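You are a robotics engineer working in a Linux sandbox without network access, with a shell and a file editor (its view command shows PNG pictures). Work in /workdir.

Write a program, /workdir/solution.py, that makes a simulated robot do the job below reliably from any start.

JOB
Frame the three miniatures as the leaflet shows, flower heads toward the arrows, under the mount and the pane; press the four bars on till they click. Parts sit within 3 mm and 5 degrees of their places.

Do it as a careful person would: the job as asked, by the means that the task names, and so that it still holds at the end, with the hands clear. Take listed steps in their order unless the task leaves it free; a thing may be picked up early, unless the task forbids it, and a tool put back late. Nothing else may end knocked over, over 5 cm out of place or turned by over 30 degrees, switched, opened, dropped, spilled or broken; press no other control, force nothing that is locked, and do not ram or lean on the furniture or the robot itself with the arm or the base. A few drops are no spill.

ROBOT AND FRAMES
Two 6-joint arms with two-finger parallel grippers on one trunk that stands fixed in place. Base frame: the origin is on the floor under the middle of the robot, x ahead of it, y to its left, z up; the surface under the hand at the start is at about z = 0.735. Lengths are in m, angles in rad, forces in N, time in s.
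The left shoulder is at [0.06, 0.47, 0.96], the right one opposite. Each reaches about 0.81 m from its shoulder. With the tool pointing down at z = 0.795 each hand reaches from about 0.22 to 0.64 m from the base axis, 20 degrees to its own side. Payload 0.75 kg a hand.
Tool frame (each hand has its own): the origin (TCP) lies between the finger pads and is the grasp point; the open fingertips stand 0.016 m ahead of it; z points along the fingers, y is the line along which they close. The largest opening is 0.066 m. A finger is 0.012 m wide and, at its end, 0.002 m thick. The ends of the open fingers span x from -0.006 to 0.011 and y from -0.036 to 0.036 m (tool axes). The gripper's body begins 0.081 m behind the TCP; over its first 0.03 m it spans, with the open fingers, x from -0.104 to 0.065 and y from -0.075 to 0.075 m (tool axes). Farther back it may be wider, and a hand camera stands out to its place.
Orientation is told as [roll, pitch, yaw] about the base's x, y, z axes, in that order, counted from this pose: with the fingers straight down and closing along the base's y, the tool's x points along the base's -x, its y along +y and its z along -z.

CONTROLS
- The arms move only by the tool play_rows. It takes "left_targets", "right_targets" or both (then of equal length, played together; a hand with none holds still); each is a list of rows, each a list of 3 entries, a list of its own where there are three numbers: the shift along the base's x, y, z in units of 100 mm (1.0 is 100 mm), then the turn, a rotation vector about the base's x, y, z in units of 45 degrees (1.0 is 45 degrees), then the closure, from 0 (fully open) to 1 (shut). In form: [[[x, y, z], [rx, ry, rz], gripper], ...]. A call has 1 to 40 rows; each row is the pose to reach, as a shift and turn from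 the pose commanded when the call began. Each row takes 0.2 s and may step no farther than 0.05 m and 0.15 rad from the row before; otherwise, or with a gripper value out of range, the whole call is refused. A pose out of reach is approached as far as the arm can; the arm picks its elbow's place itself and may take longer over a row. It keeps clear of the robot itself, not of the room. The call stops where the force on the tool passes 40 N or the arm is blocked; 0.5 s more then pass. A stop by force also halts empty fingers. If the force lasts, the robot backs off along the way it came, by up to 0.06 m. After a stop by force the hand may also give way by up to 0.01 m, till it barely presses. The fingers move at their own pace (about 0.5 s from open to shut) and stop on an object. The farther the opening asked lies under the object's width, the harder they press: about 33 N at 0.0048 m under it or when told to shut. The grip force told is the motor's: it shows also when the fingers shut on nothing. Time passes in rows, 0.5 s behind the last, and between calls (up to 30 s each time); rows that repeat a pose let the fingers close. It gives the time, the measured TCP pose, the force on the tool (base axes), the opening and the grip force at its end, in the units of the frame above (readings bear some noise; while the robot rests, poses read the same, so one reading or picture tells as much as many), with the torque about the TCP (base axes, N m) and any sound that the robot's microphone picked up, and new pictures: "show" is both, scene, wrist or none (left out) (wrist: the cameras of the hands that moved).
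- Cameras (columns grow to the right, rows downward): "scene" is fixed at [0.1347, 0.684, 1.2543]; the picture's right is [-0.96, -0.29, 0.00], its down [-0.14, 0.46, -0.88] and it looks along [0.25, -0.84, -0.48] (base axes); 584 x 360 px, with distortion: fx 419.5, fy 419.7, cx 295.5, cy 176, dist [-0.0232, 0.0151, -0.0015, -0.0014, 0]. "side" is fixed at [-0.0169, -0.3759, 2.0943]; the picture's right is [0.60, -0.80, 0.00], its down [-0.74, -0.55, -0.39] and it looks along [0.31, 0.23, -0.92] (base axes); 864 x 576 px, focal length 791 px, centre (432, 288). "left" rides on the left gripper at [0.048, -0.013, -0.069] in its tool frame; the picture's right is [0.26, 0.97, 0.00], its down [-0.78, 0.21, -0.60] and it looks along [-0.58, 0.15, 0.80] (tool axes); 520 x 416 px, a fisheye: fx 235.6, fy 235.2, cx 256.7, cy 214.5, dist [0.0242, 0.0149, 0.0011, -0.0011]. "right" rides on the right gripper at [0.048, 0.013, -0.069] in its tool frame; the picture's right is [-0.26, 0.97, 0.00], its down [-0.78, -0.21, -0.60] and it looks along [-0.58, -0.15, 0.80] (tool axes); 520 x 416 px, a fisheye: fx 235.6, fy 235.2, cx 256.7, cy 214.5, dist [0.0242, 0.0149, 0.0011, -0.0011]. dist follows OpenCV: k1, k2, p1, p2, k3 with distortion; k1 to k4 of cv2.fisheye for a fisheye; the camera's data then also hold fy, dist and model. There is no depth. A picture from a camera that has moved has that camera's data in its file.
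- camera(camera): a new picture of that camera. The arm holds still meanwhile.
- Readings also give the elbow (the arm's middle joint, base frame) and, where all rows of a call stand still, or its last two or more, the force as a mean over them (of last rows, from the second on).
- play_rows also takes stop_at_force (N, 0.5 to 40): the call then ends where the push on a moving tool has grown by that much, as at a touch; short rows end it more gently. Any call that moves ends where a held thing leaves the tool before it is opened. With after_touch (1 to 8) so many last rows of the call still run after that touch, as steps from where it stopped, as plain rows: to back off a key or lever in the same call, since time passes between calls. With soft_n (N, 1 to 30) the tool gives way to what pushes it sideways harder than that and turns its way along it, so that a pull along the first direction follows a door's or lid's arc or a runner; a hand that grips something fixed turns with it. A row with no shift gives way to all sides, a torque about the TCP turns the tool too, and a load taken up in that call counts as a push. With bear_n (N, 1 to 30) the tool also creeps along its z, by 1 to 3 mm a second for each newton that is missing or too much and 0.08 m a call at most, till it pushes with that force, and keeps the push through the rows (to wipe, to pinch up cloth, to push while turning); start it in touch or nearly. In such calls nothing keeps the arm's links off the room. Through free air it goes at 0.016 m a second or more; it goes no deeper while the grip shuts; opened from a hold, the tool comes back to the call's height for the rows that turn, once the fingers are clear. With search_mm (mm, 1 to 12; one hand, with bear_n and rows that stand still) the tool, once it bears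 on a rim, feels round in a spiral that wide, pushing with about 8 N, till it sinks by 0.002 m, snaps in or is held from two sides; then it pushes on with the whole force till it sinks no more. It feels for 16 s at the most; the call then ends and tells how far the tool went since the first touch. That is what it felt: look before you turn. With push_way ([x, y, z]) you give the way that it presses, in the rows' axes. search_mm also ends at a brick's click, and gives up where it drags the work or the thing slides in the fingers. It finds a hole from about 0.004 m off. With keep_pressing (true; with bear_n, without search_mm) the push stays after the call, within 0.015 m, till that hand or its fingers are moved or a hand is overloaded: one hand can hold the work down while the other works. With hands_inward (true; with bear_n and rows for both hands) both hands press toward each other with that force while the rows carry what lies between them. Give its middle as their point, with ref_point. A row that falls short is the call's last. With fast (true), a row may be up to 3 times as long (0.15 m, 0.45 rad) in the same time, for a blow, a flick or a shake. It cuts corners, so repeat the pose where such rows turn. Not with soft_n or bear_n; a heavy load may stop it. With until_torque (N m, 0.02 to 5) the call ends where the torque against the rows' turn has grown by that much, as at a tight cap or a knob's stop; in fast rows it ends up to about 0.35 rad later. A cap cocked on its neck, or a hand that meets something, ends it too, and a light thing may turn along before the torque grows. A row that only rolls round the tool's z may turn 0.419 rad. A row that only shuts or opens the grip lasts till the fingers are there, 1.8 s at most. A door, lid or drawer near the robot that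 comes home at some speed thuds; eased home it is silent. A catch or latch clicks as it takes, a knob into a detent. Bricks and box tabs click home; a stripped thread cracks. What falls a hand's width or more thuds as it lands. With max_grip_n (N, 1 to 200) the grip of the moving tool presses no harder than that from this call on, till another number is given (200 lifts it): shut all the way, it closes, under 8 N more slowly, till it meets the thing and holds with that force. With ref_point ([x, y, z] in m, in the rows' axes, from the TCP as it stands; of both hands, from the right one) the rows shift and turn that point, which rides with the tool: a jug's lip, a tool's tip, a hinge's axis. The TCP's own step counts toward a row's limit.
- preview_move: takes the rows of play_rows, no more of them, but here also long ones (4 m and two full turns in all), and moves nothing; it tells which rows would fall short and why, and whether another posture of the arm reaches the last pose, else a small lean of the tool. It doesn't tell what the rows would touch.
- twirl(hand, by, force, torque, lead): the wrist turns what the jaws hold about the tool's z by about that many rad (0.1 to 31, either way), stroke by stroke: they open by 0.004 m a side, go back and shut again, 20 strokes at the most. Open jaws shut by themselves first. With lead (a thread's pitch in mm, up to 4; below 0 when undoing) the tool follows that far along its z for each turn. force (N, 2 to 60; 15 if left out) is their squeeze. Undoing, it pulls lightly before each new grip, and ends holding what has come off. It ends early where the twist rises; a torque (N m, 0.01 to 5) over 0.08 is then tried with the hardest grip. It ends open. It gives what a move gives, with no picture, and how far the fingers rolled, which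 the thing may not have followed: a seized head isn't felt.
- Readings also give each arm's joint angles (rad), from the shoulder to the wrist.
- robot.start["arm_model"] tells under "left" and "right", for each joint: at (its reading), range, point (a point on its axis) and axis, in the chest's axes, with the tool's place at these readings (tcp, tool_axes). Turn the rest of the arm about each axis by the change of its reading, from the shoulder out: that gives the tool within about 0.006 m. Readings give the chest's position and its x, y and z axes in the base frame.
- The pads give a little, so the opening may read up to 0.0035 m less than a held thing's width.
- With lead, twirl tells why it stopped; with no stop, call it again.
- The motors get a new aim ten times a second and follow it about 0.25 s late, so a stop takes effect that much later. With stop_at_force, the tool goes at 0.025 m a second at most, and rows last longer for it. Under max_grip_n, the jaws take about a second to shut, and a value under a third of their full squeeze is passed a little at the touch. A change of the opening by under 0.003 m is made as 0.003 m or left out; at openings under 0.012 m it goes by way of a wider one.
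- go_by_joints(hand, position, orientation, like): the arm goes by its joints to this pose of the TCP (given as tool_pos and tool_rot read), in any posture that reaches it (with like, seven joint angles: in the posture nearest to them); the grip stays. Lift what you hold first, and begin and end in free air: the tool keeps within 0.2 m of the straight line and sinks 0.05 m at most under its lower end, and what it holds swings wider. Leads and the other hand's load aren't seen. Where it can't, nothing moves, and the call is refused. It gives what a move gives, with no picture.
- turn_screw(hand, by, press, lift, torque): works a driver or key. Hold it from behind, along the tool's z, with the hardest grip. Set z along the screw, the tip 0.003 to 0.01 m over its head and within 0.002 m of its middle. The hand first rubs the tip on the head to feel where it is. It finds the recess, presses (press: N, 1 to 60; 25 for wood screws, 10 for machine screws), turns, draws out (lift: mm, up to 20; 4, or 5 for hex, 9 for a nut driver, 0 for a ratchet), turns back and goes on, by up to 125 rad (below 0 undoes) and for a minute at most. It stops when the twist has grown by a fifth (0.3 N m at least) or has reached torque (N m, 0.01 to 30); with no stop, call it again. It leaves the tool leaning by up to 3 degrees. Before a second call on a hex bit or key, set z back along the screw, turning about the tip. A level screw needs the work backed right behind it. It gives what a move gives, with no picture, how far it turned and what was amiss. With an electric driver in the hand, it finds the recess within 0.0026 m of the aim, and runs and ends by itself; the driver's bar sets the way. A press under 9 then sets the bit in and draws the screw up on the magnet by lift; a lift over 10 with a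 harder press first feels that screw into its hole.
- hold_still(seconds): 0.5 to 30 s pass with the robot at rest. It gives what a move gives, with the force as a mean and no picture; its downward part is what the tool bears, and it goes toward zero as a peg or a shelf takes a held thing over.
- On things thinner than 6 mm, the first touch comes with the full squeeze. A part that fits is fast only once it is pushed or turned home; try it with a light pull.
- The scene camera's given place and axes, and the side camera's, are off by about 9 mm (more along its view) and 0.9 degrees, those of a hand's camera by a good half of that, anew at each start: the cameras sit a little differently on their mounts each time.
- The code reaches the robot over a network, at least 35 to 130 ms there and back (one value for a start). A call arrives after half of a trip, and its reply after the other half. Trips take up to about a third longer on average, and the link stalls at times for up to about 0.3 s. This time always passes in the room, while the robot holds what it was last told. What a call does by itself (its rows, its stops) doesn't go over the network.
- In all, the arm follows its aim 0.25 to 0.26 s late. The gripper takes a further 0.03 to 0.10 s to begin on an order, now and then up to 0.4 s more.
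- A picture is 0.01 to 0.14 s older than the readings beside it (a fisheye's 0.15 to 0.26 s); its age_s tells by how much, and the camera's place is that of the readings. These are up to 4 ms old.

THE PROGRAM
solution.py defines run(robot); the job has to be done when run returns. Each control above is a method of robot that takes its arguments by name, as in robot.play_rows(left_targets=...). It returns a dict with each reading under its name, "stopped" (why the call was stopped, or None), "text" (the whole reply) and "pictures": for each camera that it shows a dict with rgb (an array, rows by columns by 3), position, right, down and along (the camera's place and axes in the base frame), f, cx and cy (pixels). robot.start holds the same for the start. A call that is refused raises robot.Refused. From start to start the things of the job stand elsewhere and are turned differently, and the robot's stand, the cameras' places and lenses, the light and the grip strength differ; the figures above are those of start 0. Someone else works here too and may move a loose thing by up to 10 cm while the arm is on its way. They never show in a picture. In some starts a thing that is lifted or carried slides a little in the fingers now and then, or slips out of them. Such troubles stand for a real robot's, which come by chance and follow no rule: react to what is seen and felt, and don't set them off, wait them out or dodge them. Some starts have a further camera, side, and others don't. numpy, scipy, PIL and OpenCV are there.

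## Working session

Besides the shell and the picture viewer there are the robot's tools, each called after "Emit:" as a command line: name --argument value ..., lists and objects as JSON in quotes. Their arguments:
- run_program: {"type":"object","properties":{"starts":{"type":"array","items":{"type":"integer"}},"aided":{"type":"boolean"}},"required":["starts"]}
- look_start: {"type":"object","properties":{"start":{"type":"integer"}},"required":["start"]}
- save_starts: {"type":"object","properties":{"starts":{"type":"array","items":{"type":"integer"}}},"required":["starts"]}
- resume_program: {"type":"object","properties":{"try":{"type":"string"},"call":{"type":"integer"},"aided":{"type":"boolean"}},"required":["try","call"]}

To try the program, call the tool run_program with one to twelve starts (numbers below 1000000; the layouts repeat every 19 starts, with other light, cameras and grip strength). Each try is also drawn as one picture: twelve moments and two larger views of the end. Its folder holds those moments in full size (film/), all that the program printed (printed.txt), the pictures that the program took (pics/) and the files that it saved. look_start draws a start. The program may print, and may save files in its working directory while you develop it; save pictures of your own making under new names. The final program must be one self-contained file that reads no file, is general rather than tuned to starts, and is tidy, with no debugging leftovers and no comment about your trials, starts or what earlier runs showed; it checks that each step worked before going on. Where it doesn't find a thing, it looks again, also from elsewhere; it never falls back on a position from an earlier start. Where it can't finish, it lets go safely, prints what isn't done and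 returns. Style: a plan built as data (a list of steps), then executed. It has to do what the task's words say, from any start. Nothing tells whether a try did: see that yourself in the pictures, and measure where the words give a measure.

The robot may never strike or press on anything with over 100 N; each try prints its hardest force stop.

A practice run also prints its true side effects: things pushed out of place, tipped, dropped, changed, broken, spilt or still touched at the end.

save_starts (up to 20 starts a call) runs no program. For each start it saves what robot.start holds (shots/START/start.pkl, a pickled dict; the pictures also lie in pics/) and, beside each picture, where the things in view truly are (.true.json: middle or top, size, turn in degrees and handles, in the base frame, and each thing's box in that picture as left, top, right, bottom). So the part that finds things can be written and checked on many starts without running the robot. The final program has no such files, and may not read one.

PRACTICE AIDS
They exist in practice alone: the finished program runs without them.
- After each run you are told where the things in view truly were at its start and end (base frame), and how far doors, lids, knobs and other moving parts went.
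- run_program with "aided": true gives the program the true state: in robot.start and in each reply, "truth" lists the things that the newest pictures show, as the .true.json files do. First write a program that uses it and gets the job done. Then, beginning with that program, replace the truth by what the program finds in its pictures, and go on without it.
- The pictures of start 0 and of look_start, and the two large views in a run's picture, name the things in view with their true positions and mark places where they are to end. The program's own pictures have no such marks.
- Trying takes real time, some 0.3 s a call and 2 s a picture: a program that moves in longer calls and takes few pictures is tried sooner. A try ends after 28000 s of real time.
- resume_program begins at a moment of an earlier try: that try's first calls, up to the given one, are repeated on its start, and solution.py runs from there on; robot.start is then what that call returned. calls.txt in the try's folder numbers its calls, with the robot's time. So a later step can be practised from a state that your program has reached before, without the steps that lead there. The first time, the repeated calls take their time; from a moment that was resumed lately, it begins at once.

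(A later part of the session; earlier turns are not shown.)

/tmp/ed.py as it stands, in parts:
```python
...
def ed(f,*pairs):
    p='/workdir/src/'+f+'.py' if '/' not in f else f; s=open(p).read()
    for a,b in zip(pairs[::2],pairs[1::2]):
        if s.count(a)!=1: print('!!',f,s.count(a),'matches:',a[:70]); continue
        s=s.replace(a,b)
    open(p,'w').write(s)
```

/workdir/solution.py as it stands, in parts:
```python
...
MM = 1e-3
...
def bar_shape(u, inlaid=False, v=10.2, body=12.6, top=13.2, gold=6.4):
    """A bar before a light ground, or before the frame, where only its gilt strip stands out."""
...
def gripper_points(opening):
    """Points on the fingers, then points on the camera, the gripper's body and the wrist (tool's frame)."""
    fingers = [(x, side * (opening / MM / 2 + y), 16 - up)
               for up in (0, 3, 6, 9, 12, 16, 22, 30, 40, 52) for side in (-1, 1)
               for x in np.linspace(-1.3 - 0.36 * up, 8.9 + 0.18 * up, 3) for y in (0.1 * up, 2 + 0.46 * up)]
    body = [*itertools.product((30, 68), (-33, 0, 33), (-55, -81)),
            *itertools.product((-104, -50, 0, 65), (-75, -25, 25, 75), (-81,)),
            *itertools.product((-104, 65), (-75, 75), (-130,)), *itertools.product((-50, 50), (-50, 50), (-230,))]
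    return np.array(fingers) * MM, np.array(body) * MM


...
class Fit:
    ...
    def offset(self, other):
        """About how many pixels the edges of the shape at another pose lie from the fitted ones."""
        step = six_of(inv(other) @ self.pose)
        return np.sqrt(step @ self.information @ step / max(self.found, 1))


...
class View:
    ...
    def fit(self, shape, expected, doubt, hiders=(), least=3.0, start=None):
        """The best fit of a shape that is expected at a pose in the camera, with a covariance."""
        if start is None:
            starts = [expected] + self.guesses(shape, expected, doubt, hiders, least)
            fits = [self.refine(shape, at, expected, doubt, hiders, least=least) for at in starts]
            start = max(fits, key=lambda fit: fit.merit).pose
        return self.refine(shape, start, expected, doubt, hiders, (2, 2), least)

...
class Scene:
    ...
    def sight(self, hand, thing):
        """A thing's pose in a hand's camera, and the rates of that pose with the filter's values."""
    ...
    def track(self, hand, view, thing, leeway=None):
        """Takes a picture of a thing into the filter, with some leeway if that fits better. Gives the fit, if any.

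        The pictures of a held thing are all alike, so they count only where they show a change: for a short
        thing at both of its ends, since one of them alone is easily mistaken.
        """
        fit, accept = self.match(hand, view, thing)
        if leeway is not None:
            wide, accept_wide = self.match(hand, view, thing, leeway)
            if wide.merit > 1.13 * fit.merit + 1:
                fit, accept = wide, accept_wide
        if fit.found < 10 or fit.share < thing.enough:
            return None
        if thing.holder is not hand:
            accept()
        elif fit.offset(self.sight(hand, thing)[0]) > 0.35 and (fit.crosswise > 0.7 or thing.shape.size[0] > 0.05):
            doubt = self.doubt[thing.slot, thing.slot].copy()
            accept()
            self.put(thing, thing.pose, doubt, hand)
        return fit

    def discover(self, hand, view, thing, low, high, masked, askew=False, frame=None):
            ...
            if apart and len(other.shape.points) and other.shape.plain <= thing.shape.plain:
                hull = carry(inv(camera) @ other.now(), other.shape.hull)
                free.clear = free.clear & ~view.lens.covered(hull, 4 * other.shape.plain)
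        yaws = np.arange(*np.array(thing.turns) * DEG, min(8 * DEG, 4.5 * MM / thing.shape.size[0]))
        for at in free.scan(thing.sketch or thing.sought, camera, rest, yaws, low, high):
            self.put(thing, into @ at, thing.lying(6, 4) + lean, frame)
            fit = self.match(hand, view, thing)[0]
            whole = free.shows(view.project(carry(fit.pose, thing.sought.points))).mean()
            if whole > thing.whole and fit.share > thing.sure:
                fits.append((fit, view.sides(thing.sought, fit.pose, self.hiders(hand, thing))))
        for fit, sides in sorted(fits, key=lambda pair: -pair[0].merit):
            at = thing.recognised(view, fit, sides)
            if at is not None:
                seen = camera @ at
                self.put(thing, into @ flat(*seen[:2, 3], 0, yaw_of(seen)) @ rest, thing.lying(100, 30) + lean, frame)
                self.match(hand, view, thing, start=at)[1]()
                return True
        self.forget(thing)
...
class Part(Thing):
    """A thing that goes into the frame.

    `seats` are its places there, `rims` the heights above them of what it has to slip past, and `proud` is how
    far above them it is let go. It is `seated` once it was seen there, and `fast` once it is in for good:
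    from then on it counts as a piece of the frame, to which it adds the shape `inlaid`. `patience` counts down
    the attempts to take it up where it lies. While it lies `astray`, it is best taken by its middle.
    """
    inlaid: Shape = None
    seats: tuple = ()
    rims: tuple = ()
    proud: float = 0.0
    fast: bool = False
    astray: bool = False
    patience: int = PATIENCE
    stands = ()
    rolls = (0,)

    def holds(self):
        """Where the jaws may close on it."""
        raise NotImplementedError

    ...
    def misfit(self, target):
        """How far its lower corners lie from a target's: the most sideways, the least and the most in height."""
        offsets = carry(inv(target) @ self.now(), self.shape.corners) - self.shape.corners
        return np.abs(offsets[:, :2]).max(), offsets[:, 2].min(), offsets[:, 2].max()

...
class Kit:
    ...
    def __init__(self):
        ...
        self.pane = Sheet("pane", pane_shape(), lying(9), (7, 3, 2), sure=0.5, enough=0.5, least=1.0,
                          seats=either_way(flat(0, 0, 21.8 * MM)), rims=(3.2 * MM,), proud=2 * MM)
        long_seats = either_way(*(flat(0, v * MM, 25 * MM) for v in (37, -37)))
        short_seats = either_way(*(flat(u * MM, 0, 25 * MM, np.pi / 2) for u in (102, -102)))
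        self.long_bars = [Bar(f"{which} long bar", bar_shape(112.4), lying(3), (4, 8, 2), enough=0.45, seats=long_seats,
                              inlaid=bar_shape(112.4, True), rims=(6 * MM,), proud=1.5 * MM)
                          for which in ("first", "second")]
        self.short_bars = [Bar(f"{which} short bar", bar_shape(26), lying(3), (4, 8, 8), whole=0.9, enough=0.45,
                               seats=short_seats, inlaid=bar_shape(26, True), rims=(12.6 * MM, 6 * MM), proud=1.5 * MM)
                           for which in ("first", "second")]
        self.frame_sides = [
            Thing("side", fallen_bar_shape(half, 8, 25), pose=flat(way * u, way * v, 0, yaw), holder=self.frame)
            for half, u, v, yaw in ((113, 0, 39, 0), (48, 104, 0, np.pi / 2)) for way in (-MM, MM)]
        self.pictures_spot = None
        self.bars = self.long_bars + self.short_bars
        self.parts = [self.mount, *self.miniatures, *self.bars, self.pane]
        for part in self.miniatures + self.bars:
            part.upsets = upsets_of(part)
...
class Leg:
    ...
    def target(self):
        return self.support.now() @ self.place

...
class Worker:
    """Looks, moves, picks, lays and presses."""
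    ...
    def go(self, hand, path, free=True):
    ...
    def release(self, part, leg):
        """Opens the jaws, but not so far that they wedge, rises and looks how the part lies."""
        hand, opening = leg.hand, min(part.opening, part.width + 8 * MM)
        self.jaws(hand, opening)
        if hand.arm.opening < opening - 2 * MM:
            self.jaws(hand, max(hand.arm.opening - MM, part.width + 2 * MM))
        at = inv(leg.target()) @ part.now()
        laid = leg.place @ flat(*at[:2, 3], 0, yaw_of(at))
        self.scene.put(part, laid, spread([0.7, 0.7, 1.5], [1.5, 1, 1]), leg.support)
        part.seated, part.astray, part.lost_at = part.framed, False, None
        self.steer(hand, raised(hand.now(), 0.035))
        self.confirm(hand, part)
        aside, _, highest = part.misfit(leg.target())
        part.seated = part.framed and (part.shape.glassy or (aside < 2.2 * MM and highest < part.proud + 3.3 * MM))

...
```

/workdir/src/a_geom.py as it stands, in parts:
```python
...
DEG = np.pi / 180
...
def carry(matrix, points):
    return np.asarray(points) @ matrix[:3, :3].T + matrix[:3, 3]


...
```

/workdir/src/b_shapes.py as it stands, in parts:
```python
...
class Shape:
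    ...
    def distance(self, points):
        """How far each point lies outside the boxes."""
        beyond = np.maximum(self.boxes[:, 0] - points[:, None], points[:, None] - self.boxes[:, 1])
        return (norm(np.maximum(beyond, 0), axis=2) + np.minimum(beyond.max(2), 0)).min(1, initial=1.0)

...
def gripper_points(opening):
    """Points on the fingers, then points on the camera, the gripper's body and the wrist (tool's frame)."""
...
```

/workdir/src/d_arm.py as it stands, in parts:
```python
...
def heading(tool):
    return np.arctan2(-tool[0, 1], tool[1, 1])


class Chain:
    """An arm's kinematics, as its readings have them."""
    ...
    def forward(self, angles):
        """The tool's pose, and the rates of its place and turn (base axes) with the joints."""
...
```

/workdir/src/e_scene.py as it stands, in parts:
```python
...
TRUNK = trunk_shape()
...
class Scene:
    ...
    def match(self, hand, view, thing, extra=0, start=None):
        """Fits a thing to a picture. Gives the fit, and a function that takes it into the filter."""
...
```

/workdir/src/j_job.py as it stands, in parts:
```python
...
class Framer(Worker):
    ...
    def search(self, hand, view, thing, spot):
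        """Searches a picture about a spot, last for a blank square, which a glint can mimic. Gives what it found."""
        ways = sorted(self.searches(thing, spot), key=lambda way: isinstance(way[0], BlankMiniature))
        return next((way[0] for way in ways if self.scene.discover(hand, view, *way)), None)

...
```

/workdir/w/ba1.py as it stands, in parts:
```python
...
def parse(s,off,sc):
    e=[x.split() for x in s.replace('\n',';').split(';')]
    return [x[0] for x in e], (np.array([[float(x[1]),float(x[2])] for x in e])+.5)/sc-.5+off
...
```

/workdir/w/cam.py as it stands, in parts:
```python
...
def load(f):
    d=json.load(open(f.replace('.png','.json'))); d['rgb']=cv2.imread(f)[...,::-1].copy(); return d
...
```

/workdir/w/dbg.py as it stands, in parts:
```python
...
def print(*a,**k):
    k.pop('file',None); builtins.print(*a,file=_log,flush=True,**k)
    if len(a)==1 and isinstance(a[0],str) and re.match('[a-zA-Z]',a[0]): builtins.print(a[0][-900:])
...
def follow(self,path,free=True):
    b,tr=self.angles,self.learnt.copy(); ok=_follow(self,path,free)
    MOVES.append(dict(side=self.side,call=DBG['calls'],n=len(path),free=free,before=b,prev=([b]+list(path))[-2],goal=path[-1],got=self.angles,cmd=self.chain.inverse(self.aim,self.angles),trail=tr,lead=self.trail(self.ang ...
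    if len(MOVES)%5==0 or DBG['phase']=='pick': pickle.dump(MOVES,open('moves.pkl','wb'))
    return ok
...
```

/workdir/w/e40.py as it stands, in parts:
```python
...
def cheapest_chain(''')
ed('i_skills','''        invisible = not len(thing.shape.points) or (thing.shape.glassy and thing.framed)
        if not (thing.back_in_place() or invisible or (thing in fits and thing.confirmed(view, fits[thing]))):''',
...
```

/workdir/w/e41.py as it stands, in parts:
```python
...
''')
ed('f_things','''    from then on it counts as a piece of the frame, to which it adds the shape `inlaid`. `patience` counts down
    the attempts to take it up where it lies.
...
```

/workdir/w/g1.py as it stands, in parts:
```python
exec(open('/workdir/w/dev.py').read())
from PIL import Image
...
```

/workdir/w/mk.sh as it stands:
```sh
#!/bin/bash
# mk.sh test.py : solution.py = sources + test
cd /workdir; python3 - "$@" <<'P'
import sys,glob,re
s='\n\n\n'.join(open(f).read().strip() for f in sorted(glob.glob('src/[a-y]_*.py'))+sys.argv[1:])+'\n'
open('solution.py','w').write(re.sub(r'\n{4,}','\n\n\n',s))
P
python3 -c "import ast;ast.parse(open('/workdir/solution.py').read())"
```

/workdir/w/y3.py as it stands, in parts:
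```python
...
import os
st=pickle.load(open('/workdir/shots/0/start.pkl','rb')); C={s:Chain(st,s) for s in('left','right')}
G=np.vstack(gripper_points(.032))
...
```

```bash
cd /workdir; cat w/dev.py; cat > w/h2.py <<'E'
exec(open('/workdir/w/dev.py').read())
import re
st=pickle.load(open('/workdir/shots/0/start.pkl','rb'))
rows=[]
for f in sorted(glob.glob('/workdir/runs/*/moves.pkl')):
    run=f.split('/')[-2]
    if int(run[:3])<25: continue
    S=run.split('start')[1]
    log=open(f.replace('moves.pkl','log.txt')).read()
    bad={int(c) for c in re.findall(r">> c(\d+).*robot's body",log)}
    try: M=pickle.load(open(f,'rb'))
    except Exception: continue
    ch={s:Chain(st,s) for s in('left','right')}
    for m in M:
        c=ch[m['side']]; tool=c.forward(m['goal'])[0]
        if tool[0,3]>.33 or tool[2,3]>.80: continue
        pts=np.vstack(gripper_points(.032))
        d=TRUNK.distance(carry(tool,pts)); cmd=c.forward(m['cmd'])[0]; dc=TRUNK.distance(carry(cmd,pts))
        isbad=(not m['ok']) and (m['call'] in bad or m['call']-1 in bad)
        rows.append((d.min(),dc.min(),isbad,run,m['side'],tool[:3,3],pts[d.argmin()],heading(tool)/DEG,np.arcsin(tool[2,0])/DEG))
rows.sort(key=lambda r:r[0]); last=None
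for r in rows:
    if r[2] or r[0]<.022:
        key=(r[3],r[2],round(r[7]/10))
        if key==last and not r[2]: continue
        last=key
        print('%5.1f %5.1f'%(r[0]*1e3,r[1]*1e3),'BAD' if r[2] else '   ',r[3],r[4],r[5]*1e3,r[6]*1e3,'head %.0f lean %.0f'%r[7:])
E
export OMP_NUM_THREADS=1 OPENBLAS_NUM_THREADS=1; python3 w/h2.py | head -120
```

```text
import sys,pickle,glob,time,json; sys.path.insert(0,'/workdir/w')
for f in sorted(glob.glob('/workdir/src/[a-y]_*.py')): exec(compile(open(f).read(),f,'exec'))
np.set_printoptions(suppress=True,precision=2,linewidth=200)
from kin import rmat,Kin,J6
def campose(d): return pose(d['position'],squared_up(np.array([d['right'],d['down'],d['along']]).T))
def draw(v,items,s=2,gamma=.7):
    im=cv2.resize((255*(v.rgb[...,::-1].clip(0,255)/255)**gamma).astype(np.uint8),None,fx=s,fy=s,interpolation=cv2.INTER_CUBIC)
    m=cv2.resize(v.clear.astype(np.uint8),None,fx=s,fy=s,interpolation=cv2.INTER_NEAREST)
    cv2.drawContours(im,cv2.findContours(m,cv2.RETR_LIST,cv2.CHAIN_APPROX_NONE)[0],-1,(255,120,0),1)
    for it in items:
        sh,at=it[:2]; hid=it[2] if len(it)>2 else ()
        idx,px,n,c,w=v.edges(sh,at,hid)
        if not len(idx): continue
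        o,st=v.steps(px,n,c,2,1.0); ok=((np.abs(o)<.7)&(st>0)).any(1)
        for p,k in zip(px,ok): cv2.circle(im,tuple(np.rint(((p+.5)*s-.5)*16).astype(int)),16 if s>1.5 else 8,(0,255,0) if k else (0,0,255),-1,cv2.LINE_AA,4)
    return im
def sheet(ims,out,cols=3):
    ims=list(ims)
    while len(ims)%cols and len(ims)>cols: ims.append(ims[0]*0)
    cv2.imwrite(out,np.vstack([np.hstack(ims[k:k+cols]) for k in range(0,len(ims),cols)]))
def toolpose(r,h): return pose(r[h+'_tool_pos'],rmat(r[h+'_tool_rot']))
def lenses(st):
    o={}
    for h in('left','right'):
        o[h]=Lens(st['pictures'][h],toolpose(st,h)); assert o[h].calibrate(st['pictures'][h]['rgb'],st[h+'_grip_width'])
    return o
  5.3   6.7     037_start224 right [228.96  43.85 769.69] [-20.02  41.92 -36.  ] head 105 lean -4
  5.3   5.6 BAD 037_start224 right [228.94  43.88 755.92] [-20.02  41.92 -36.  ] head 105 lean -4
  5.6   5.0     037_start224 right [229.12  44.01 771.01] [-20.02  41.92 -36.  ] head 105 lean -3
  7.9  11.0 BAD 038_start236 right [ 249.31 -284.53  756.98] [-104.  -75.  -81.] head -86 lean 6
  8.0  12.5 BAD 026_start122 right [ 248.88 -284.15  757.64] [-104.  -75.  -81.] head -86 lean 6
  8.6  13.1     025_start104 right [ 222.64 -218.06  775.61] [-20.02 -41.92 -36.  ] head -148 lean -3
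  8.6   9.0 BAD 025_start104 right [ 222.64 -218.58  760.43] [-20.02 -41.92 -36.  ] head -148 lean -3
  8.8   8.7 BAD 038_start237 right [ 222.71 -218.52  760.26] [-20.02 -41.92 -36.  ] head -148 lean -2
  9.0   7.6     038_start237 right [ 222.91 -218.47  775.45] [-20.02 -41.92 -36.  ] head -148 lean -2
  9.1  16.1     048_start319 right [230.73  43.2  784.72] [-20.02  41.92 -36.  ] head 105 lean 2
  9.1   8.4     025_start110 right [230.65  43.02 768.2 ] [-20.02  41.92 -36.  ] head 105 lean 1
  9.2   7.3     037_start218 right [ 223.25 -218.72  762.18] [-20.02 -41.92 -36.  ] head -149 lean -1
  9.3   9.4 BAD 025_start110 right [230.75  42.94 754.31] [-20.02  41.92 -36.  ] head 105 lean 1
  9.3   8.2     037_start218 right [ 223.42 -218.38  777.58] [-20.02 -41.92 -36.  ] head -149 lean -1
  9.6   5.9     025_start110 right [230.91  42.97 769.61] [-20.02  41.92 -36.  ] head 105 lean 1
  9.7   8.7     037_start218 right [ 223.65 -218.22  776.04] [-20.02 -41.92 -36.  ] head -149 lean -2
 10.6  14.8     025_start110 right [231.18  42.82 784.54] [-20.02  41.92 -36.  ] head 105 lean 2
 11.2   9.3     026_start122 right [ 248.89 -283.41  772.93] [-104.  -75. -130.] head -86 lean 6
 11.7  10.9     038_start237 right [ 229.37 -216.1   756.68] [ 68.  33. -55.] head 32 lean 18
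 11.9  17.3     025_start104 right [ 226.1  -217.7   755.87] [ 68.  33. -55.] head 32 lean 18
 11.9   9.4     032_start124 left [284.59 150.28 755.53] [ 65. -75. -81.] head -69 lean -12
 12.0  17.4     025_start104 right [ 226.37 -217.96  755.95] [ 68.  33. -55.] head 32 lean 18
 12.1  13.0     038_start233 right [ 246.   -307.82  771.81] [ 65.  75. -81.] head 87 lean 5
 12.1  11.2     038_start236 right [ 249.5  -284.06  772.26] [-104.  -75. -130.] head -86 lean 6
 12.1   9.7     032_start124 left [284.8  150.36 755.59] [ 65. -75. -81.] head -69 lean -12
 12.2  17.6     025_start104 right [ 226.6  -218.    755.88] [ 68.  33. -55.] head 32 lean 18
 12.2  20.8 BAD 048_start319 right [241.15 -13.41 754.67] [-50. -75. -81.] head -75 lean 7
 12.2   9.7     032_start124 left [284.79 150.32 755.58] [ 65. -75. -81.] head -69 lean -12
 12.3  12.3     026_start122 right [ 249.15 -283.19  772.04] [-104.  -75. -130.] head -86 lean 5
 12.5  16.5     038_start233 right [ 245.18 -308.63  788.68] [ 65.  75. -81.] head 87 lean 4
 12.5  11.5     038_start236 right [ 249.71 -284.32  787.42] [-104.  -75. -130.] head -86 lean 6
 12.6  13.8     025_start104 right [ 222.39 -218.41  790.39] [-20.02 -41.92 -36.  ] head -148 lean -2
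 12.7  18.5     025_start104 right [ 226.52 -218.18  756.23] [ 68.  33. -55.] head 32 lean 18
 12.8  13.9     038_start233 right [ 246.03 -308.26  759.44] [ 65.  75. -81.] head 87 lean 4
 13.1  13.0     025_start104 right [ 226.43 -218.38  756.75] [ 68.  33. -55.] head 32 lean 18
 13.3  20.6 BAD 038_start236 right [ 245.1  -144.46  757.17] [ 65. -75. -81.] head -85 lean -9
 13.3  12.7     038_start237 right [ 222.89 -218.36  790.54] [-20.02 -41.92 -36.  ] head -148 lean -2
 13.3  14.1 BAD 029_start124 left [229.   281.01 775.41] [-20.02 -41.92 -36.  ] head -136 lean -10
 13.7  17.1 BAD 048_start319 right [238.8   -1.54 754.28] [-104.   75.  -81.] head 105 lean 2
 13.7  16.6     038_start233 right [ 246.65 -307.33  787.74] [ 65.  75. -81.] head 87 lean 4
 13.7  12.3     032_start124 left [259.4  132.13 751.81] [ 68.  33. -55.] head 4 lean 1
 13.8  11.4     037_start218 right [ 222.54 -217.67  793.18] [-20.02 -41.92 -36.  ] head -148 lean -1
 14.0  23.5 BAD 048_start312 right [ 243.02 -146.1   756.19] [ 65. -75. -81.] head -85 lean -4
 14.1  19.3 BAD 037_start224 left [239.72  43.39 757.44] [ 65.  75. -81.] head 99 lean -5
 14.3  24.0 BAD 026_start122 right [ 244.31 -190.34  757.56] [ 65. -75. -81.] head -86 lean -4
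 14.6  15.5     026_start119 right [ 246.37 -308.07  759.14] [ 65.  75. -81.] head 87 lean 5
 14.9  17.3     025_start104 right [327.93 -39.56 780.19] [-104.   75.  -81.] head 170 lean 20
 15.0  24.6 BAD 038_start236 right [ 243.67 -146.39  757.81] [ 65. -75. -81.] head -86 lean -3
 15.2   6.7     029_start124 left [231.6  270.83 757.23] [ 68. -33. -55.] head -45 lean 20
 15.4  22.7     037_start218 right [ 224.34 -218.63  791.68] [-20.02 -41.92 -36.  ] head -148 lean -1
 15.5  16.1     025_start104 right [328.44 -39.36 783.17] [-104.   75.  -81.] head 170 lean 20
 15.6  23.4 BAD 026_start122 right [ 242.96 -146.11  757.74] [ 65. -75. -81.] head -86 lean -4
 15.7   8.2     038_start237 left [298.54 207.71 755.71] [-104.   75.  -81.] head 173 lean 0
 15.8  17.0 BAD 038_start243 left [238.33  48.87 755.87] [ 65.  75. -81.] head 99 lean -1
 15.8  12.7     025_start110 right [ 258.34 -282.5   759.53] [  0. -75. -81.] head -73 lean 9
 15.8  19.7     026_start119 right [ 247.94 -308.22  788.79] [ 65.  75. -81.] head 87 lean 4
 16.2  14.0     038_start237 left [298.35 207.84 756.58] [-104.   75.  -81.] head 173 lean 0
 16.3  17.8     025_start104 right [328.56 -39.43 786.78] [-104.   75.  -81.] head 170 lean 20
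 16.3  14.3     038_start237 left [298.46 207.58 756.44] [-104.   75.  -81.] head 173 lean 0
 16.4  23.7     029_start124 left [234.95 285.49 763.86] [ 68.  33. -55.] head 44 lean 15
 16.4  14.3     038_start237 left [298.25 207.84 756.68] [-104.   75.  -81.] head 173 lean 0
 16.5  19.3     048_start312 right [ 248.73 -275.8   772.47] [  65.   75. -130.] head 95 lean -0
 16.5  14.5     038_start237 left [298.56 207.6  756.56] [-104.   75.  -81.] head 173 lean 0
 16.5  19.3     048_start312 right [ 248.83 -275.66  788.  ] [  65.   75. -130.] head 94 lean -0
 16.6  10.9     048_start313 right [ 225.22 -190.41  757.31] [ 68.  33. -55.] head 37 lean 22
 16.6  20.2 BAD 038_start236 right [ 248.7  -255.64  756.72] [ 65.  75. -81.] head 94 lean -5
 16.7  16.8     029_start124 left [234.74 285.52 764.16] [ 68.  33. -55.] head 44 lean 14
 16.7  17.1     048_start312 right [ 248.83 -275.94  771.25] [ 65.  75. -81.] head 95 lean -0
 16.8  17.9     048_start319 right [ 263.36 -297.82  760.16] [  0. -75. -81.] head -73 lean 3
 16.9  16.7 BAD 048_start312 right [ 248.58 -275.65  756.96] [ 65.  75. -81.] head 95 lean -0
 16.9  21.7     038_start243 left [238.54  48.73 771.12] [-20.02  41.92 -36.  ] head 99 lean -1
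 16.9  21.2     048_start319 right [ 263.57 -298.43  759.53] [  0. -75. -81.] head -73 lean 4
 17.0  17.7     048_start319 right [239.11  -1.54 769.78] [-20.02  41.92 -36.  ] head 105 lean 2
 17.1   9.5     038_start237 left [298.74 207.82 756.13] [-104.   75.  -81.] head 173 lean -0
 17.1  11.2     032_start124 left [284.29 150.19 763.71] [ 65. -75. -81.] head -70 lean -12
 17.2  15.5     038_start237 left [298.61 208.   756.59] [-104.   75.  -81.] head 173 lean -0
 17.2   9.6     029_start124 left [228.53 280.05 790.65] [-20.02 -41.92 -36.  ] head -136 lean -10
 17.3  10.7     032_start124 left [284.32 150.16 763.7 ] [ 65. -75. -81.] head -70 lean -12
 17.3  15.6     038_start237 left [298.61 208.03 756.69] [-104.   75.  -81.] head 173 lean -0
 17.3  11.1     032_start124 left [284.31 150.14 763.7 ] [ 65. -75. -81.] head -70 lean -12
 17.4  19.2     025_start104 right [328.7  -39.5  789.46] [-104.   75.  -81.] head 170 lean 20
 17.4  17.3 BAD 048_start319 left [238.37  48.98 756.01] [-20.02  41.92 -36.  ] head 99 lean -1
 17.5  18.1     048_start319 right [239.55  -1.94 784.73] [-20.02  41.92 -36.  ] head 105 lean 4
 17.6  14.6     031_start124 left [259.72 133.25 773.05] [ 68.  33. -55.] head 4 lean 1
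 17.7   9.2     029_start124 left [231.02 270.92 759.53] [ 68. -33. -55.] head -45 lean 20
 17.7  17.1     048_start319 left [238.68  48.67 771.26] [-20.02  41.92 -36.  ] head 98 lean -1
 17.7  16.1     038_start237 left [298.72 207.89 756.77] [-104.   75.  -81.] head 173 lean -0
 17.9  18.8 BAD 048_start281 left [238.96  48.77 755.79] [ 65.  75. -81.] head 99 lean -1
 17.9  18.6     038_start238 left [237.43 278.   763.56] [ 68.  33. -55.] head -1 lean 14
 18.0  18.2     048_start314 left [237.42 278.07 763.2 ] [ 68.  33. -55.] head -1 lean 14
 18.1  16.6     048_start281 left [238.81  48.53 770.71] [-20.02  41.92 -36.  ] head 99 lean -1
 18.2  21.7 BAD 026_start122 right [ 248.31 -255.15  757.11] [ 65.  75. -81.] head 94 lean -5
 18.3  16.9     032_start124 left [263.98 134.28 751.81] [ 68.  33. -55.] head 4 lean 1
 18.3  16.6     048_start281 left [238.89  48.55 769.21] [-20.02  41.92 -36.  ] head 99 lean -1
 18.4  19.2     037_start218 left [256.13 263.55 762.36] [ 68. -33. -55.] head -43 lean 9
 18.5  13.8     048_start319 left [238.73  48.8  786.7 ] [-20.02  41.92 -36.  ] head 99 lean -1
 18.5  13.5     032_start124 left [284.07 149.85 765.17] [ 65. -75. -81.] head -70 lean -12
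 18.5  21.1     025_start104 right [328.69 -39.44 792.21] [-104.   75.  -81.] head 170 lean 20
 18.6  17.8     025_start110 left [238.39  48.59 768.92] [-20.02  41.92 -36.  ] head 99 lean -1
 18.7  18.7 BAD 025_start110 left [238.43  48.76 755.39] [-20.02  41.92 -36.  ] head 98 lean -1
 18.7  17.3     025_start110 left [238.6   48.77 768.86] [-20.02  41.92 -36.  ] head 99 lean -1
 18.8  22.9 BAD 025_start110 right [ 256.09 -272.81  760.37] [  0.  75. -81.] head 107 lean -3
 18.9  22.6     048_start281 right [ 262.79 -309.45  757.75] [  0. -75. -81.] head -73 lean 18
 19.0  19.6     025_start110 left [238.51  48.52 770.45] [-20.02  41.92 -36.  ] head 99 lean -2
 19.0  25.3     048_start281 right [ 262.85 -309.55  757.34] [  0. -75. -81.] head -73 lean 18
 19.1  24.0     026_start122 right [ 247.22 -185.92  756.84] [-104.   75.  -81.] head 94 lean 4
 19.2  20.2     037_start224 left [239.86  43.4  771.19] [-20.02  41.92 -36.  ] head 99 lean -5
 19.3  20.7     038_start236 right [256.12  11.16 756.29] [-50.  75. -81.] head 93 lean -0
 19.4  22.1     037_start224 left [239.95  43.24 772.57] [-20.02  41.92 -36.  ] head 99 lean -5
 19.4  25.7     048_start281 right [ 262.78 -309.41  758.3 ] [  0. -75. -81.] head -73 lean 18
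 19.4  26.8     038_start238 right [279.14  71.89 757.91] [  0. -75. -81.] head -84 lean 20
 19.4  25.6     048_start281 right [ 262.73 -309.5   758.48] [  0. -75. -81.] head -73 lean 18
 19.7  22.8     038_start238 right [278.89  72.15 759.92] [  0. -75. -81.] head -84 lean 19
 19.7  21.2     025_start104 right [328.49 -39.69 794.67] [-104.   75.  -81.] head 170 lean 20
 19.7  20.4     037_start218 left [255.79 263.69 764.5 ] [ 68. -33. -55.] head -43 lean 9
 19.8  16.4     025_start110 left [238.49  48.38 785.22] [-20.02  41.92 -36.  ] head 99 lean -2
 20.0  20.9     048_start314 right [278.84  56.74 755.04] [  0. -75. -81.] head -83 lean 19
 20.1  22.5     038_start243 left [239.38  47.71 787.12] [-20.02  41.92 -36.  ] head 99 lean -5
 20.1  19.2     026_start122 right [ 247.02 -186.17  757.74] [-104.   75.  -81.] head 94 lean 4
 20.2  20.4     037_start224 left [239.52  43.79 787.05] [-20.02  41.92 -36.  ] head 99 lean -5
```

```bash
cd /workdir; cat > w/h3.py <<'E'
import re,glob,collections
ab={'pink miniature':'pink','purple miniature':'purpl','yellow miniature':'yello','mount':'mount','pane':'pane','first long bar':'flong','second long bar':'slong','first short bar':'fshort','second short bar':'sshort'}
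H=collections.defaultdict(list)
for f in sorted(glob.glob('/workdir/runs/0[34]*/log.txt')):
    if int(f.split('/')[-2][:3])<37: continue
    L=open(f).read().split('\n'); cur=None
    for i,l in enumerate(L):
        if l.startswith('== '):
            m=re.match(r'== (lay|pick) (.*?) (left|right)',l); cur=m and ab.get(m[2])
        elif cur and l.startswith(' L') and 'held' in L[i+1]:
            if m:=re.search(r' '+cur+r'([=!]?)(W?):(\d+)/([\d.]+)(\S*)',l):
                H[cur[1:] if 'long' in cur or 'short' in cur else 'mini' if cur not in('pane','mount') else cur].append(int(m[3]))
                if not m[1] and int(m[3])<=36: print(f.split('/')[-2],l[:100],re.sub(' +',' ',L[i+1][:50]))
import numpy as np
for k,v in H.items(): print(k,len(v),np.percentile(v,[1,5,25,50,90]))
E
python3 w/h3.py | cut -c1-200
```

```text
037_start218  L101 t=487 c322 n1 yello:36/1.00 frame:121/0.95  held [ 0.1 0.1 -0.5] [ 0.1 0.3 -0. ] part 
037_start230  L117 t=517 c378 n0 pane:18/0.90 frame:174/0.99(1.6mm,0.1d)  held [-0. -0.1 -0.2] [-0.3 0.4 0.6] part 
041_start308  L163 t=820 c535 n0 paneW:22/1.00(0.7mm,4.2d) frame:205/0.92  held [-0.9 -0. 1.8] [0.1 4.3 1.5] w 58.8
041_start309  L189 t=990 c603 n0 pane:29/0.79 frame:180/0.78  held [-0.2 -0.1 0.7] [-0.6 0.4 -0.1] w 58.8
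041_start309  L201 t=1039 c642 n0 pane:11/1.00 frame:222/0.99  held [ 0.7 0. -0.1] [0.1 0.5 0.2] w 58.8
048_start286  L114 t=489 c390 n0 paneW:31/0.76(6.7mm,8.3d) frame:192/0.93  held [4.2 0.1 1.7] [0.5 8.1 2.1] w 58.7
048_start313  L122 t=439 c343 n0 paneW:20/1.00(0.2mm,2.4d) frame:164/0.93  held [-0.1 -0.6 0.2] [-1.8 0.7 1.3] part 
mini 1617 [39.  50.8 68.  73.  77. ]
mount 505 [ 66.08  88.2  125.   151.   217.  ]
pane 537 [  0.   0.   0.   0. 125.]
long 703 [ 79.  83.  90. 101. 121.]
short 1383 [49. 50. 54. 56. 62.]
```

```bash
cd /workdir; cat src/c_track.py
```

```text
# ---------------------------------------------------------------- fitting shapes to a hand camera's picture

@dataclass
class Fit:
    """A shape's pose in the camera, what the picture tells about it, and how much of it was found.

    `share` is the part of the edges in sight that was found, `crosswise` that of those across its length.
    """
    pose: np.ndarray
    information: np.ndarray
    found: int
    share: float
    crosswise: float
    error: float

    @property
    def merit(self):
        return self.found * self.share * (1.5 - self.error)

    def offset(self, other):
        """About how many pixels the edges of the shape at another pose lie from the fitted ones."""
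        step = six_of(inv(other) @ self.pose)
        return np.sqrt(step @ self.information @ step / max(self.found, 1))


def camera_pose(picture):
    return pose(picture["position"], squared_up(np.array([picture["right"], picture["down"], picture["along"]]).T))


class Lens:
    """A hand's fisheye camera: its projection and its place in the tool's frame."""

    def __init__(self, picture, tool):
        self.focal = np.array([picture["f"], picture.get("fy", picture["f"])])
        self.centre = np.array([picture["cx"], picture["cy"]])
        self.bend = np.r_[np.asarray(picture["dist"])[3::-1], 1.0]
        self.nominal = self.mount = inv(tool) @ camera_pose(picture)
        height, width = picture["rgb"].shape[:2]
        grid = np.stack(np.meshgrid(np.arange(width), np.arange(height)), -1)
        radius = norm(grid - self.centre, axis=2)
        lit = cv2.blur(picture["rgb"].max(2), (5, 5)) > 20
        self.circle = radius < np.percentile(radius[lit], 99.9) - 5
        self.circle[:2] = self.circle[-2:] = self.circle[:, :2] = self.circle[:, -2:] = False
        self.all_rays = self.rays(grid).astype(np.float32)
        self.masks = {}

    def project(self, points):
        off_axis = np.hypot(points[..., 0], points[..., 1])
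        angle = np.arctan2(off_axis, points[..., 2])
        scale = angle * np.polyval(self.bend, angle ** 2) / np.maximum(off_axis, 1e-12)
        return points[..., :2] * scale[..., None] * self.focal + self.centre

    def rays(self, pixels):
        bent = (np.asarray(pixels, float) - self.centre) / self.focal
        angle = length = norm(bent, axis=-1, keepdims=True)
        for _ in range(6):
            angle = length / np.polyval(self.bend, angle ** 2)
        return np.concatenate([unit(bent) * np.sin(angle), np.cos(angle)], -1)

    def calibrate(self, rgb, opening):
        """Finds where the camera truly sits from the fingers' outlines. Tells whether they were found."""
        tool = inv(self.nominal)
        fit = View(self, rgb).fit(fingers_shape(opening), tool, spread([4, 4, 9], 0.4, self.nominal), least=6)
        if fit.share > 0.7:
            self.mount, self.masks = inv(fit.pose), {}
        return fit.share > 0.7

    def covered(self, corners, margin):
        """The pixels behind the convex hull of some points, given in the camera's frame."""
        planes = ConvexHull(np.vstack([np.zeros(3), unit(corners)])).equations
        planes = planes[np.abs(planes[:, 3]) < 1e-9, :3].astype(np.float32)
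        inside = np.full(self.circle.shape, len(planes) > 0)
        for plane in planes:
            inside &= self.all_rays @ plane < margin / self.focal[0]
        return inside

    def beside_fingers(self, opening):
        key = round(opening / (0.4 * MM))
        if key not in self.masks:
            solids = [(solid + Y_AXIS * key * 0.2 * MM) * [1, side, 1] for solid in FINGER_SOLIDS for side in (-1, 1)]
            hidden = [self.covered(carry(inv(self.mount), solid), 3) for solid in solids + [PALM_SOLID]]
            self.masks[key] = self.circle & ~np.any(hidden, 0)
        return self.masks[key]


class View:
    """One picture of a hand camera. With an opening given, the fingers are masked."""

    def __init__(self, lens, rgb, opening=None):
        self.lens, self.project = lens, lens.project
        self.rgb = rgb.astype(np.float32)
        self.clear = lens.circle if opening is None else lens.beside_fingers(opening)
        self.logs = np.log(cv2.GaussianBlur(self.rgb, (0, 0), 0.8) + 10)
        self.slopes = None

    def shows(self, pixels):
        height, width = self.clear.shape
        at = np.rint(pixels).astype(int)
        return self.clear[at[..., 1].clip(0, height - 1), at[..., 0].clip(0, width - 1)]

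    def colours(self, pixels):
        pixels = pixels.astype(np.float32)
        return cv2.remap(self.rgb, pixels, None, cv2.INTER_CUBIC, borderMode=cv2.BORDER_REPLICATE)

    def logs_at(self, pixels):
        return cv2.remap(self.logs, pixels.astype(np.float32), None, cv2.INTER_LINEAR, borderMode=cv2.BORDER_REPLICATE)

    def rates(self, at, points):
        """Pixels of the points of a thing at the pose `at`, and their rates with its small motions."""
        seen = carry(at, points)
        pixels = self.project(seen)
        by_shift = np.stack([self.project(seen + 1e-5 * axis) - pixels for axis in at[:3, :3].T], -1) / 1e-5
        return pixels, np.concatenate([by_shift, np.cross(points[:, None], by_shift)], -1)

    def edges(self, shape, at, hiders):
        """The samples in sight: indices, pixels, normals onto their faces, colour steps and weights.

        The faint edges of glass count only where the ground behind them is plain. Where its red is burnt out,
        they show as a mere darkening.
        """
        eye = inv(at)[:3, 3]
        to_eye = eye - shape.points
        walled = (to_eye * shape.outward).sum(1) > 0
        contrast = np.where(walled[:, None], shape.crease, shape.outline)
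        pixels, rates = self.rates(at, shape.points)
        tangent, outward, down = ((rates[..., :3] @ way[..., None])[..., 0]
                                  for way in (shape.along, shape.outward, -shape.face))
        normal = unit(tangent[:, ::-1] * [1, -1])
        normal *= -np.sign((normal * outward).sum(1, keepdims=True))
        wall = np.abs((down * normal).sum(1)) * shape.drop
        keep = contrast.any(1) & self.shows(pixels) & ((unit(to_eye) * shape.face).sum(1) > 0.1)
        keep &= ~(walled & (wall > 0.4) & (wall < 2.0))
        if shape.glassy:
            contrast[self.logs_at((pixels - 2.5 * normal)[None])[0, :, 0] > BURNT] = DARK / shape.firm
        index = np.flatnonzero(keep)
        index = index[~shape.hides(eye, shape.points[index] + 0.1 * MM * unit(to_eye[index]), -0.02 * MM)]
        for other, other_at in hiders:
            into = inv(other_at) @ at
            spots, margin = shape.points[index], 0.8 * MM
            if shape.glassy:
                spots, margin = spots + 5 * (spots - eye), 3 * MM
            hidden = partial(other.hides, carry(into, eye), carry(into, spots))
            index = index[~hidden(margin) | (other.plain and hidden(-2.5 * MM))]
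        weight = np.minimum(1, norm(tangent[index], axis=1) * shape.spacing[index] / 4)
        return index, pixels[index], normal[index], contrast[index], weight

    def steps(self, pixels, normal, contrast, reach, least):
        """Offsets and strengths of the three best colour steps across each sample."""
        across = np.arange(-reach - 2, reach + 2.01, 0.5)
        line = pixels[:, None] + normal[:, None] * across[:, None]
        beside = 1.2 * (normal[:, ::-1] * [1, -1])[:, None]
        colour = sum(self.colours(line + side * beside) for side in (-1, 0, 1)) / 3
        colour = colour ** 2 / (2 * colour.mean(1, keepdims=True) + 10)
        rise = 2 * gaussian_filter1d((colour * unit(contrast)[:, None]).sum(2), 1.2, axis=1, order=1, mode="nearest")
        before, here, after = rise[:, 3:-5], rise[:, 4:-4], rise[:, 5:-3]
        peak = (here > before) & (here >= after) & (here > least) & self.shows(line[:, 4:-4])
        offset = across[4:-4] + 0.25 * (before - after) / np.minimum(before - 2 * here + after, -1e-6)
        best = np.argsort(-(here * peak), 1)[:, :3]
        return np.take_along_axis(offset, best, 1), np.take_along_axis(here * peak, best, 1)

    def refine(self, shape, at, expected, doubt, hiders=(), reaches=(5, 3, 2), least=3.0):
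        """Moves the shape onto the edges near it, weighed against where it was expected."""
        prior = inv(doubt)
        for reach in reaches:
            index, pixels, normal, contrast, weight = self.edges(shape, at, hiders)
            if len(index) < 8:
                return Fit(at, np.zeros((6, 6)), 0, 0.0, 0.0, 9.0)
            offsets, strength = self.steps(pixels, normal, contrast, reach, least)
            trust = np.minimum(strength / (4 * least), 1) * np.sqrt(strength / (strength[:, :1] + 1e-6))
            for scale in reach * np.array([0.6, 0.4, 0.3, 0.25]):
                now, rates = self.rates(at, shape.points[index])
                rows = (normal[:, None] @ rates)[:, 0]
                misses = offsets - ((now - pixels) * normal).sum(1, keepdims=True)
                votes = trust / (1 + (misses / scale) ** 2) ** 2
                miss = np.take_along_axis(misses, votes.argmax(1)[:, None], 1)[:, 0]
                pull = rows.T * (weight * votes.max(1)) / (0.6 + scale / 2) ** 2
                information = pull @ rows
                step = np.linalg.solve(information + prior, pull @ miss - prior @ six_of(inv(expected) @ at))
                at = at @ motion(step)
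        good = (np.abs(miss) < 1) & (votes.max(1) > 0.02)
        error = float(np.sqrt(np.mean(miss[good] ** 2))) if good.any() else 9.0
        found, across = weight[good].sum(), weight * (np.abs(shape.along[index, 0]) < 0.5)
        crosswise = (across[good].sum() + 3) / (across.sum() + 3)
        return Fit(at, information, int(found), found / weight.sum(), crosswise, error)

    def guesses(self, shape, at, doubt, hiders, least, count=5):
        """The poses within the doubt that match the picture's coarse edges best."""
        index, pixels, normal, contrast, _ = self.edges(shape, at, hiders)
        if len(index) < 8:
            return []
        some = np.unique(np.linspace(0, len(index) - 1, 160).astype(int))
        pixels, normal, contrast = pixels[some], normal[some], contrast[some]
        rates = self.rates(at, shape.points[index[some]])[1]
        root = np.linalg.cholesky(doubt)
        _, sizes, ways = np.linalg.svd((rates @ root).reshape(-1, 6), full_matrices=False)
        sizes /= np.sqrt(len(some))
        if sizes[0] < 1.5:
            return []
        if self.slopes is None:
            soft = cv2.GaussianBlur(self.rgb, (0, 0), 1.5)
            self.slopes = np.concatenate(np.gradient(soft, axis=(1, 0)), 2) * self.clear[..., None]
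        trials = int(np.clip(3 * np.prod(np.maximum(1, 1.5 * sizes)), 200, 12000))
        draws = 1.25 * np.random.default_rng(0).standard_normal((trials, 6)) * (sizes > 1.2)
        moves = draws @ ways @ root.T
        spots = np.rint(pixels + np.einsum("nij,mj->mni", rates, moves)).astype(int)
        height, width = self.clear.shape
        wanted = (normal[:, :, None] * unit(contrast)[:, None]).reshape(-1, 6).astype(np.float32)
        slopes = self.slopes[spots[..., 1].clip(0, height - 1), spots[..., 0].clip(0, width - 1)]
        score = np.tanh(np.einsum("mnk,nk->mn", slopes, wanted) / (2.5 * least)).mean(1) - 0.004 * (draws ** 2).sum(1)
        chosen = []
        for k in np.argsort(-score)[:60]:
            if all(norm((draws[k] - draws[j]) * sizes) > 4 for j in chosen):
                chosen.append(k)
        return [at @ motion(moves[k]) for k in chosen[:count]]

    def fit(self, shape, expected, doubt, hiders=(), least=3.0, start=None):
        """The best fit of a shape that is expected at a pose in the camera, with a covariance."""
        if start is None:
            starts = [expected] + self.guesses(shape, expected, doubt, hiders, least)
            fits = [self.refine(shape, at, expected, doubt, hiders, least=least) for at in starts]
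            start = max(fits, key=lambda fit: fit.merit).pose
        return self.refine(shape, start, expected, doubt, hiders, (2, 2), least)

    def likenesses(self, shape, at, hiders):
        """The samples in sight, and how well the picture agrees with each."""
        index, pixels, normal, contrast, _ = self.edges(shape, at, hiders)
        if not len(index):
            return index, np.zeros(0)
        inner, outer = self.logs_at(np.stack([pixels + 2.5 * normal, pixels - 2.5 * normal]))
        return index, shape.likeness(inner, outer, contrast)

    def tinting(self, shape, poses):
        """For each of some poses of the pane, the share of its outline along which the picture takes on its tint."""
        pixels = [self.project(carry_all(poses, (shape.points + side * 2.5 * MM * shape.outward)[::4]))
                  for side in (-1, 1)]
        off = tint(*map(self.logs_at, pixels)) - 0.8 * PANE_TINT
        likeness = np.exp(-(off.mean(-1) / 0.075) ** 2 - (off.std(-1) / 0.026) ** 2)
        return (likeness * self.shows(pixels[0]) * self.shows(pixels[1])).mean(-1)

    def sides(self, shape, at, hiders):
        """How well the picture agrees with the edges that face -u, +u, -v and +v, and with all of them."""
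        index, likeness = self.likenesses(shape, at, hiders)
        groups = [likeness[shape.outward[index] @ way > 0.9] for way in (-X_AXIS, X_AXIS, -Y_AXIS, Y_AXIS)]
        return np.array([np.median(group) if len(group) > 3 else 0.0 for group in groups + [likeness]])

    def ends(self, shape, at, axis):
        """Just short of both ends of a shape, and just past them: 1 if its edges show, -1 if not, 0 if out of sight."""
        verdicts = []
        for shift, way in itertools.product((0, 22 * MM), (-axis, axis)):
            index, likeness = self.likenesses(shape, at @ pose(shift * way), ())
            last = (shape.points[index] @ way + 18 * MM > shape.size @ axis) & (np.abs(shape.along[index] @ way) > 0.5)
            verdicts.append(0 if last.sum() < 3 else 1 if np.median(likeness[last]) > 0.45 else -1)
        return verdicts[:2], verdicts[2:]

    def surface(self, at, *ranges):
        """A lattice of points on a thing, and the logarithms of their colours."""
        points = lattice(*ranges).reshape(-1, 3)
        return points, self.logs_at(self.project(carry(at, points))[None])[0]

    def ink(self, at, half):
        """Points on a white square, and the hues printed there.

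        Paper that is burnt out hides the picture's colour cast, which is then taken from the black fingers.
        """
        side = np.linspace(-half, half, 21)
        points, logs = self.surface(at, side, side, [0.0])
        paper = logs[logs.sum(1) >= np.percentile(logs.sum(1), 70)].mean(0)
        ink = logs - paper
        if np.median(paper) > BURNT:
            cast = np.log(np.median(self.rgb[self.lens.circle & ~self.clear], 0) + 10) - paper
            ink -= (cast - cast.mean()) * (ink.mean(1, keepdims=True) / -0.15).clip(0, 1)
        return points, ink - ink.mean(1, keepdims=True)

    def scan(self, shape, camera, rest, yaws, low, high, count=6):
        """The poses that match best, of a shape that lies in some place and turn on a part of the table."""
        step = np.clip(shape.size[:2].max() / 10, 2.5 * MM, 4 * MM)
        cells = np.ceil((high - low) / step / 8).astype(int)
        coarse, fine = (np.stack(np.meshgrid(*(start + (np.arange(n * split) + 0.5) * step * 8 / split
                                               for start, n in zip(low, cells)), [0.0]), -1)[:, :, 0]
                        for split in (1, 8))
        logs = np.where(self.clear[..., None], self.logs, np.nan)
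        into, to_eye = inv(camera), (camera[:3, 3] - fine).astype(np.float32)

        def chart(point):
            pixels = cv2.resize(self.project(carry(into, coarse + point)).astype(np.float32), tuple(cells * 8))
            return cv2.remap(logs, pixels, None, cv2.INTER_NEAREST, borderMode=cv2.BORDER_REPLICATE)

        some = np.unique(np.linspace(0, len(shape.points) - 1, 40).astype(int))
        scores = np.zeros((len(yaws), *fine.shape[:2]), np.float32)
        for score, yaw in zip(scores, yaws):
            at = flat(0, 0, 0, yaw) @ rest
            for k, point, outward in zip(some, carry(at, shape.points[some]), shape.outward[some] @ at[:3, :3].T):
                inner, outer = chart(point - 0.8 * step * outward), chart(point + 0.8 * step * outward)
                likeness = shape.likeness(inner, outer, shape.outline[k])
                if (shape.crease[k] != shape.outline[k]).any():
                    walled = to_eye @ outward.astype(np.float32) > point @ outward
                    likeness = np.where(walled, shape.likeness(inner, outer, shape.crease[k]), likeness)
                score += cv2.patchNaNs(likeness.astype(np.float32), 0)
        best, poses = scores.max(0), []
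        for _ in range(count):
            cell = np.unravel_index(best.argmax(), best.shape)
            poses.append(flat(*fine[cell], yaws[scores[:, cell[0], cell[1]].argmax()]) @ rest)
            best[norm(fine - fine[cell], axis=2) < 5 * step] = -np.inf
        return poses
```

```bash
cd /workdir; cp -r src w/old14; cat w/ed.py; cd w; python3 - <<'E'
from ed import ed
ed('b_shapes','''    body = [*itertools.product((30, 68), (-33, 0, 33), (-55, -81)),
''','''    body = [*itertools.product((30, 68), (-33, 0, 33), (-55, -81)), (0, -75, -69), (0, 75, -69),
''')
ed('f_things','''    far above them it is let go. It is `seated` once it was seen there, and `fast` once it is in for good:
    from then on it counts as a piece of the frame, to which it adds the shape `inlaid`. `patience` counts down
    the attempts to take it up where it lies. While it lies `astray`, it is best taken by its middle.
''','''    far above them it is let go. It is `seated` once it was seen there, where a picture tells its height to within
    `vague`, and `fast` once it is in for good: from then on it counts as a piece of the frame, to which it adds
    the shape `inlaid`. `patience` counts down the attempts to take it up where it lies. While it lies `astray`,
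    it is best taken by its middle.
''','''    proud: float = 0.0
''','''    proud: float = 0.0
    vague: float = 3.3 * MM
''','''                               seats=short_seats, inlaid=bar_shape(26, True), rims=(12.6 * MM, 6 * MM), proud=1.5 * MM)
''','''                               seats=short_seats, inlaid=bar_shape(26, True), rims=(12.6 * MM, 6 * MM), proud=1.5 * MM,
                               vague=6.5 * MM)
''')
ed('i_skills','highest < part.proud + 3.3 * MM))','highest < part.proud + part.vague))')
ed('e_scene','''        elif fit.offset(self.sight(hand, thing)[0]) > 0.35 and (fit.crosswise > 0.7 or thing.shape.size[0] > 0.05):
''','''        elif (fit.found > 28 and fit.offset(self.sight(hand, thing)[0]) > 0.35
              and (fit.crosswise > 0.7 or thing.shape.size[0] > 0.05)):
''','''            if whole > thing.whole and fit.share > thing.sure:
''','''            tilt = np.arccos((camera @ fit.pose)[2, 2].clip(-1, 1)) - np.arccos(rest[2, 2])
            if whole > thing.whole and fit.share > thing.sure and (askew or abs(tilt) < 22 * DEG):
''')
E
cd ..; w/mk.sh; awk 'length>120' solution.py; grep -h "   found" runs/0[34]*/log.txt | awk '{t=$NF; if (t>14 && $2!="leaflet") print}' | cut -c1-100 | sort -k2,3 | head -60
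```

```text
import sys
def ed(f,*pairs):
    p='/workdir/src/'+f+'.py' if '/' not in f else f; s=open(p).read()
    for a,b in zip(pairs[::2],pairs[1::2]):
        if s.count(a)!=1: print('!!',f,s.count(a),'matches:',a[:70]); continue
        s=s.replace(a,b)
    open(p,'w').write(s)
   found fallen first long bar [ 525.2 -310.8  742.4] -173 tilt 15
   found fallen second long bar [ 288.8 -230.8  741.6] -130 tilt 27
   found fallen second long bar [ 325.7 -166.2  741.9] 38 tilt 28
   found first short bar [ 531.6 -374.   738. ] -84 tilt 15
   found mount [353.6 141.6 753.7] -163 tilt 20
   found mount [353.6 143.5 751. ] -162 tilt 20
   found mount [355.7 144.  752.7] -164 tilt 19
   found mount [358.4 143.3 751.3] -162 tilt 20
   found mount [358.6 136.  753. ] -164 tilt 21
   found pink miniature [327.2 142.3 761.2] -100 tilt 23
   found pink miniature [383.2   8.4 758.5] -85 tilt 30
   found purple miniature [289.7 153.2 751.9] -65 tilt 21
   found purple miniature [289.8 153.7 752.2] -63 tilt 17
   found purple miniature [290.3 153.2 752.4] -63 tilt 18
   found purple miniature [290.4 153.  752.7] -63 tilt 18
   found second short bar [ 532.4 -376.   737.8] -84 tilt 15
   found yellow miniature [312.7  11.9 757.3] -114 tilt 16
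   found yellow miniature [382.   34.4 749.1] -88 tilt 31
   found yellow miniature [439.2 -89.  744.4] -90 tilt 25
```

```bash
cd /workdir; cp solution.py w/final_049.py; cat > w/c3.py <<'E'
DROPS={}; SPAN={}; LAST=None
_rel=Worker.release
def release(self,part,leg):
    _rel(self,part,leg); print('   released: seated',part.seated,'misfit',np.array(part.misfit(leg.target()))*1e3)
Worker.release=release
E
w/mk.sh w/dbg.py w/drop.py w/c3.py; python3 -c "import ast;ast.parse(open('solution.py').read())"; df -h . | tail -1
```

```text
/dev/vda        252G   13G   69G  17% /
```

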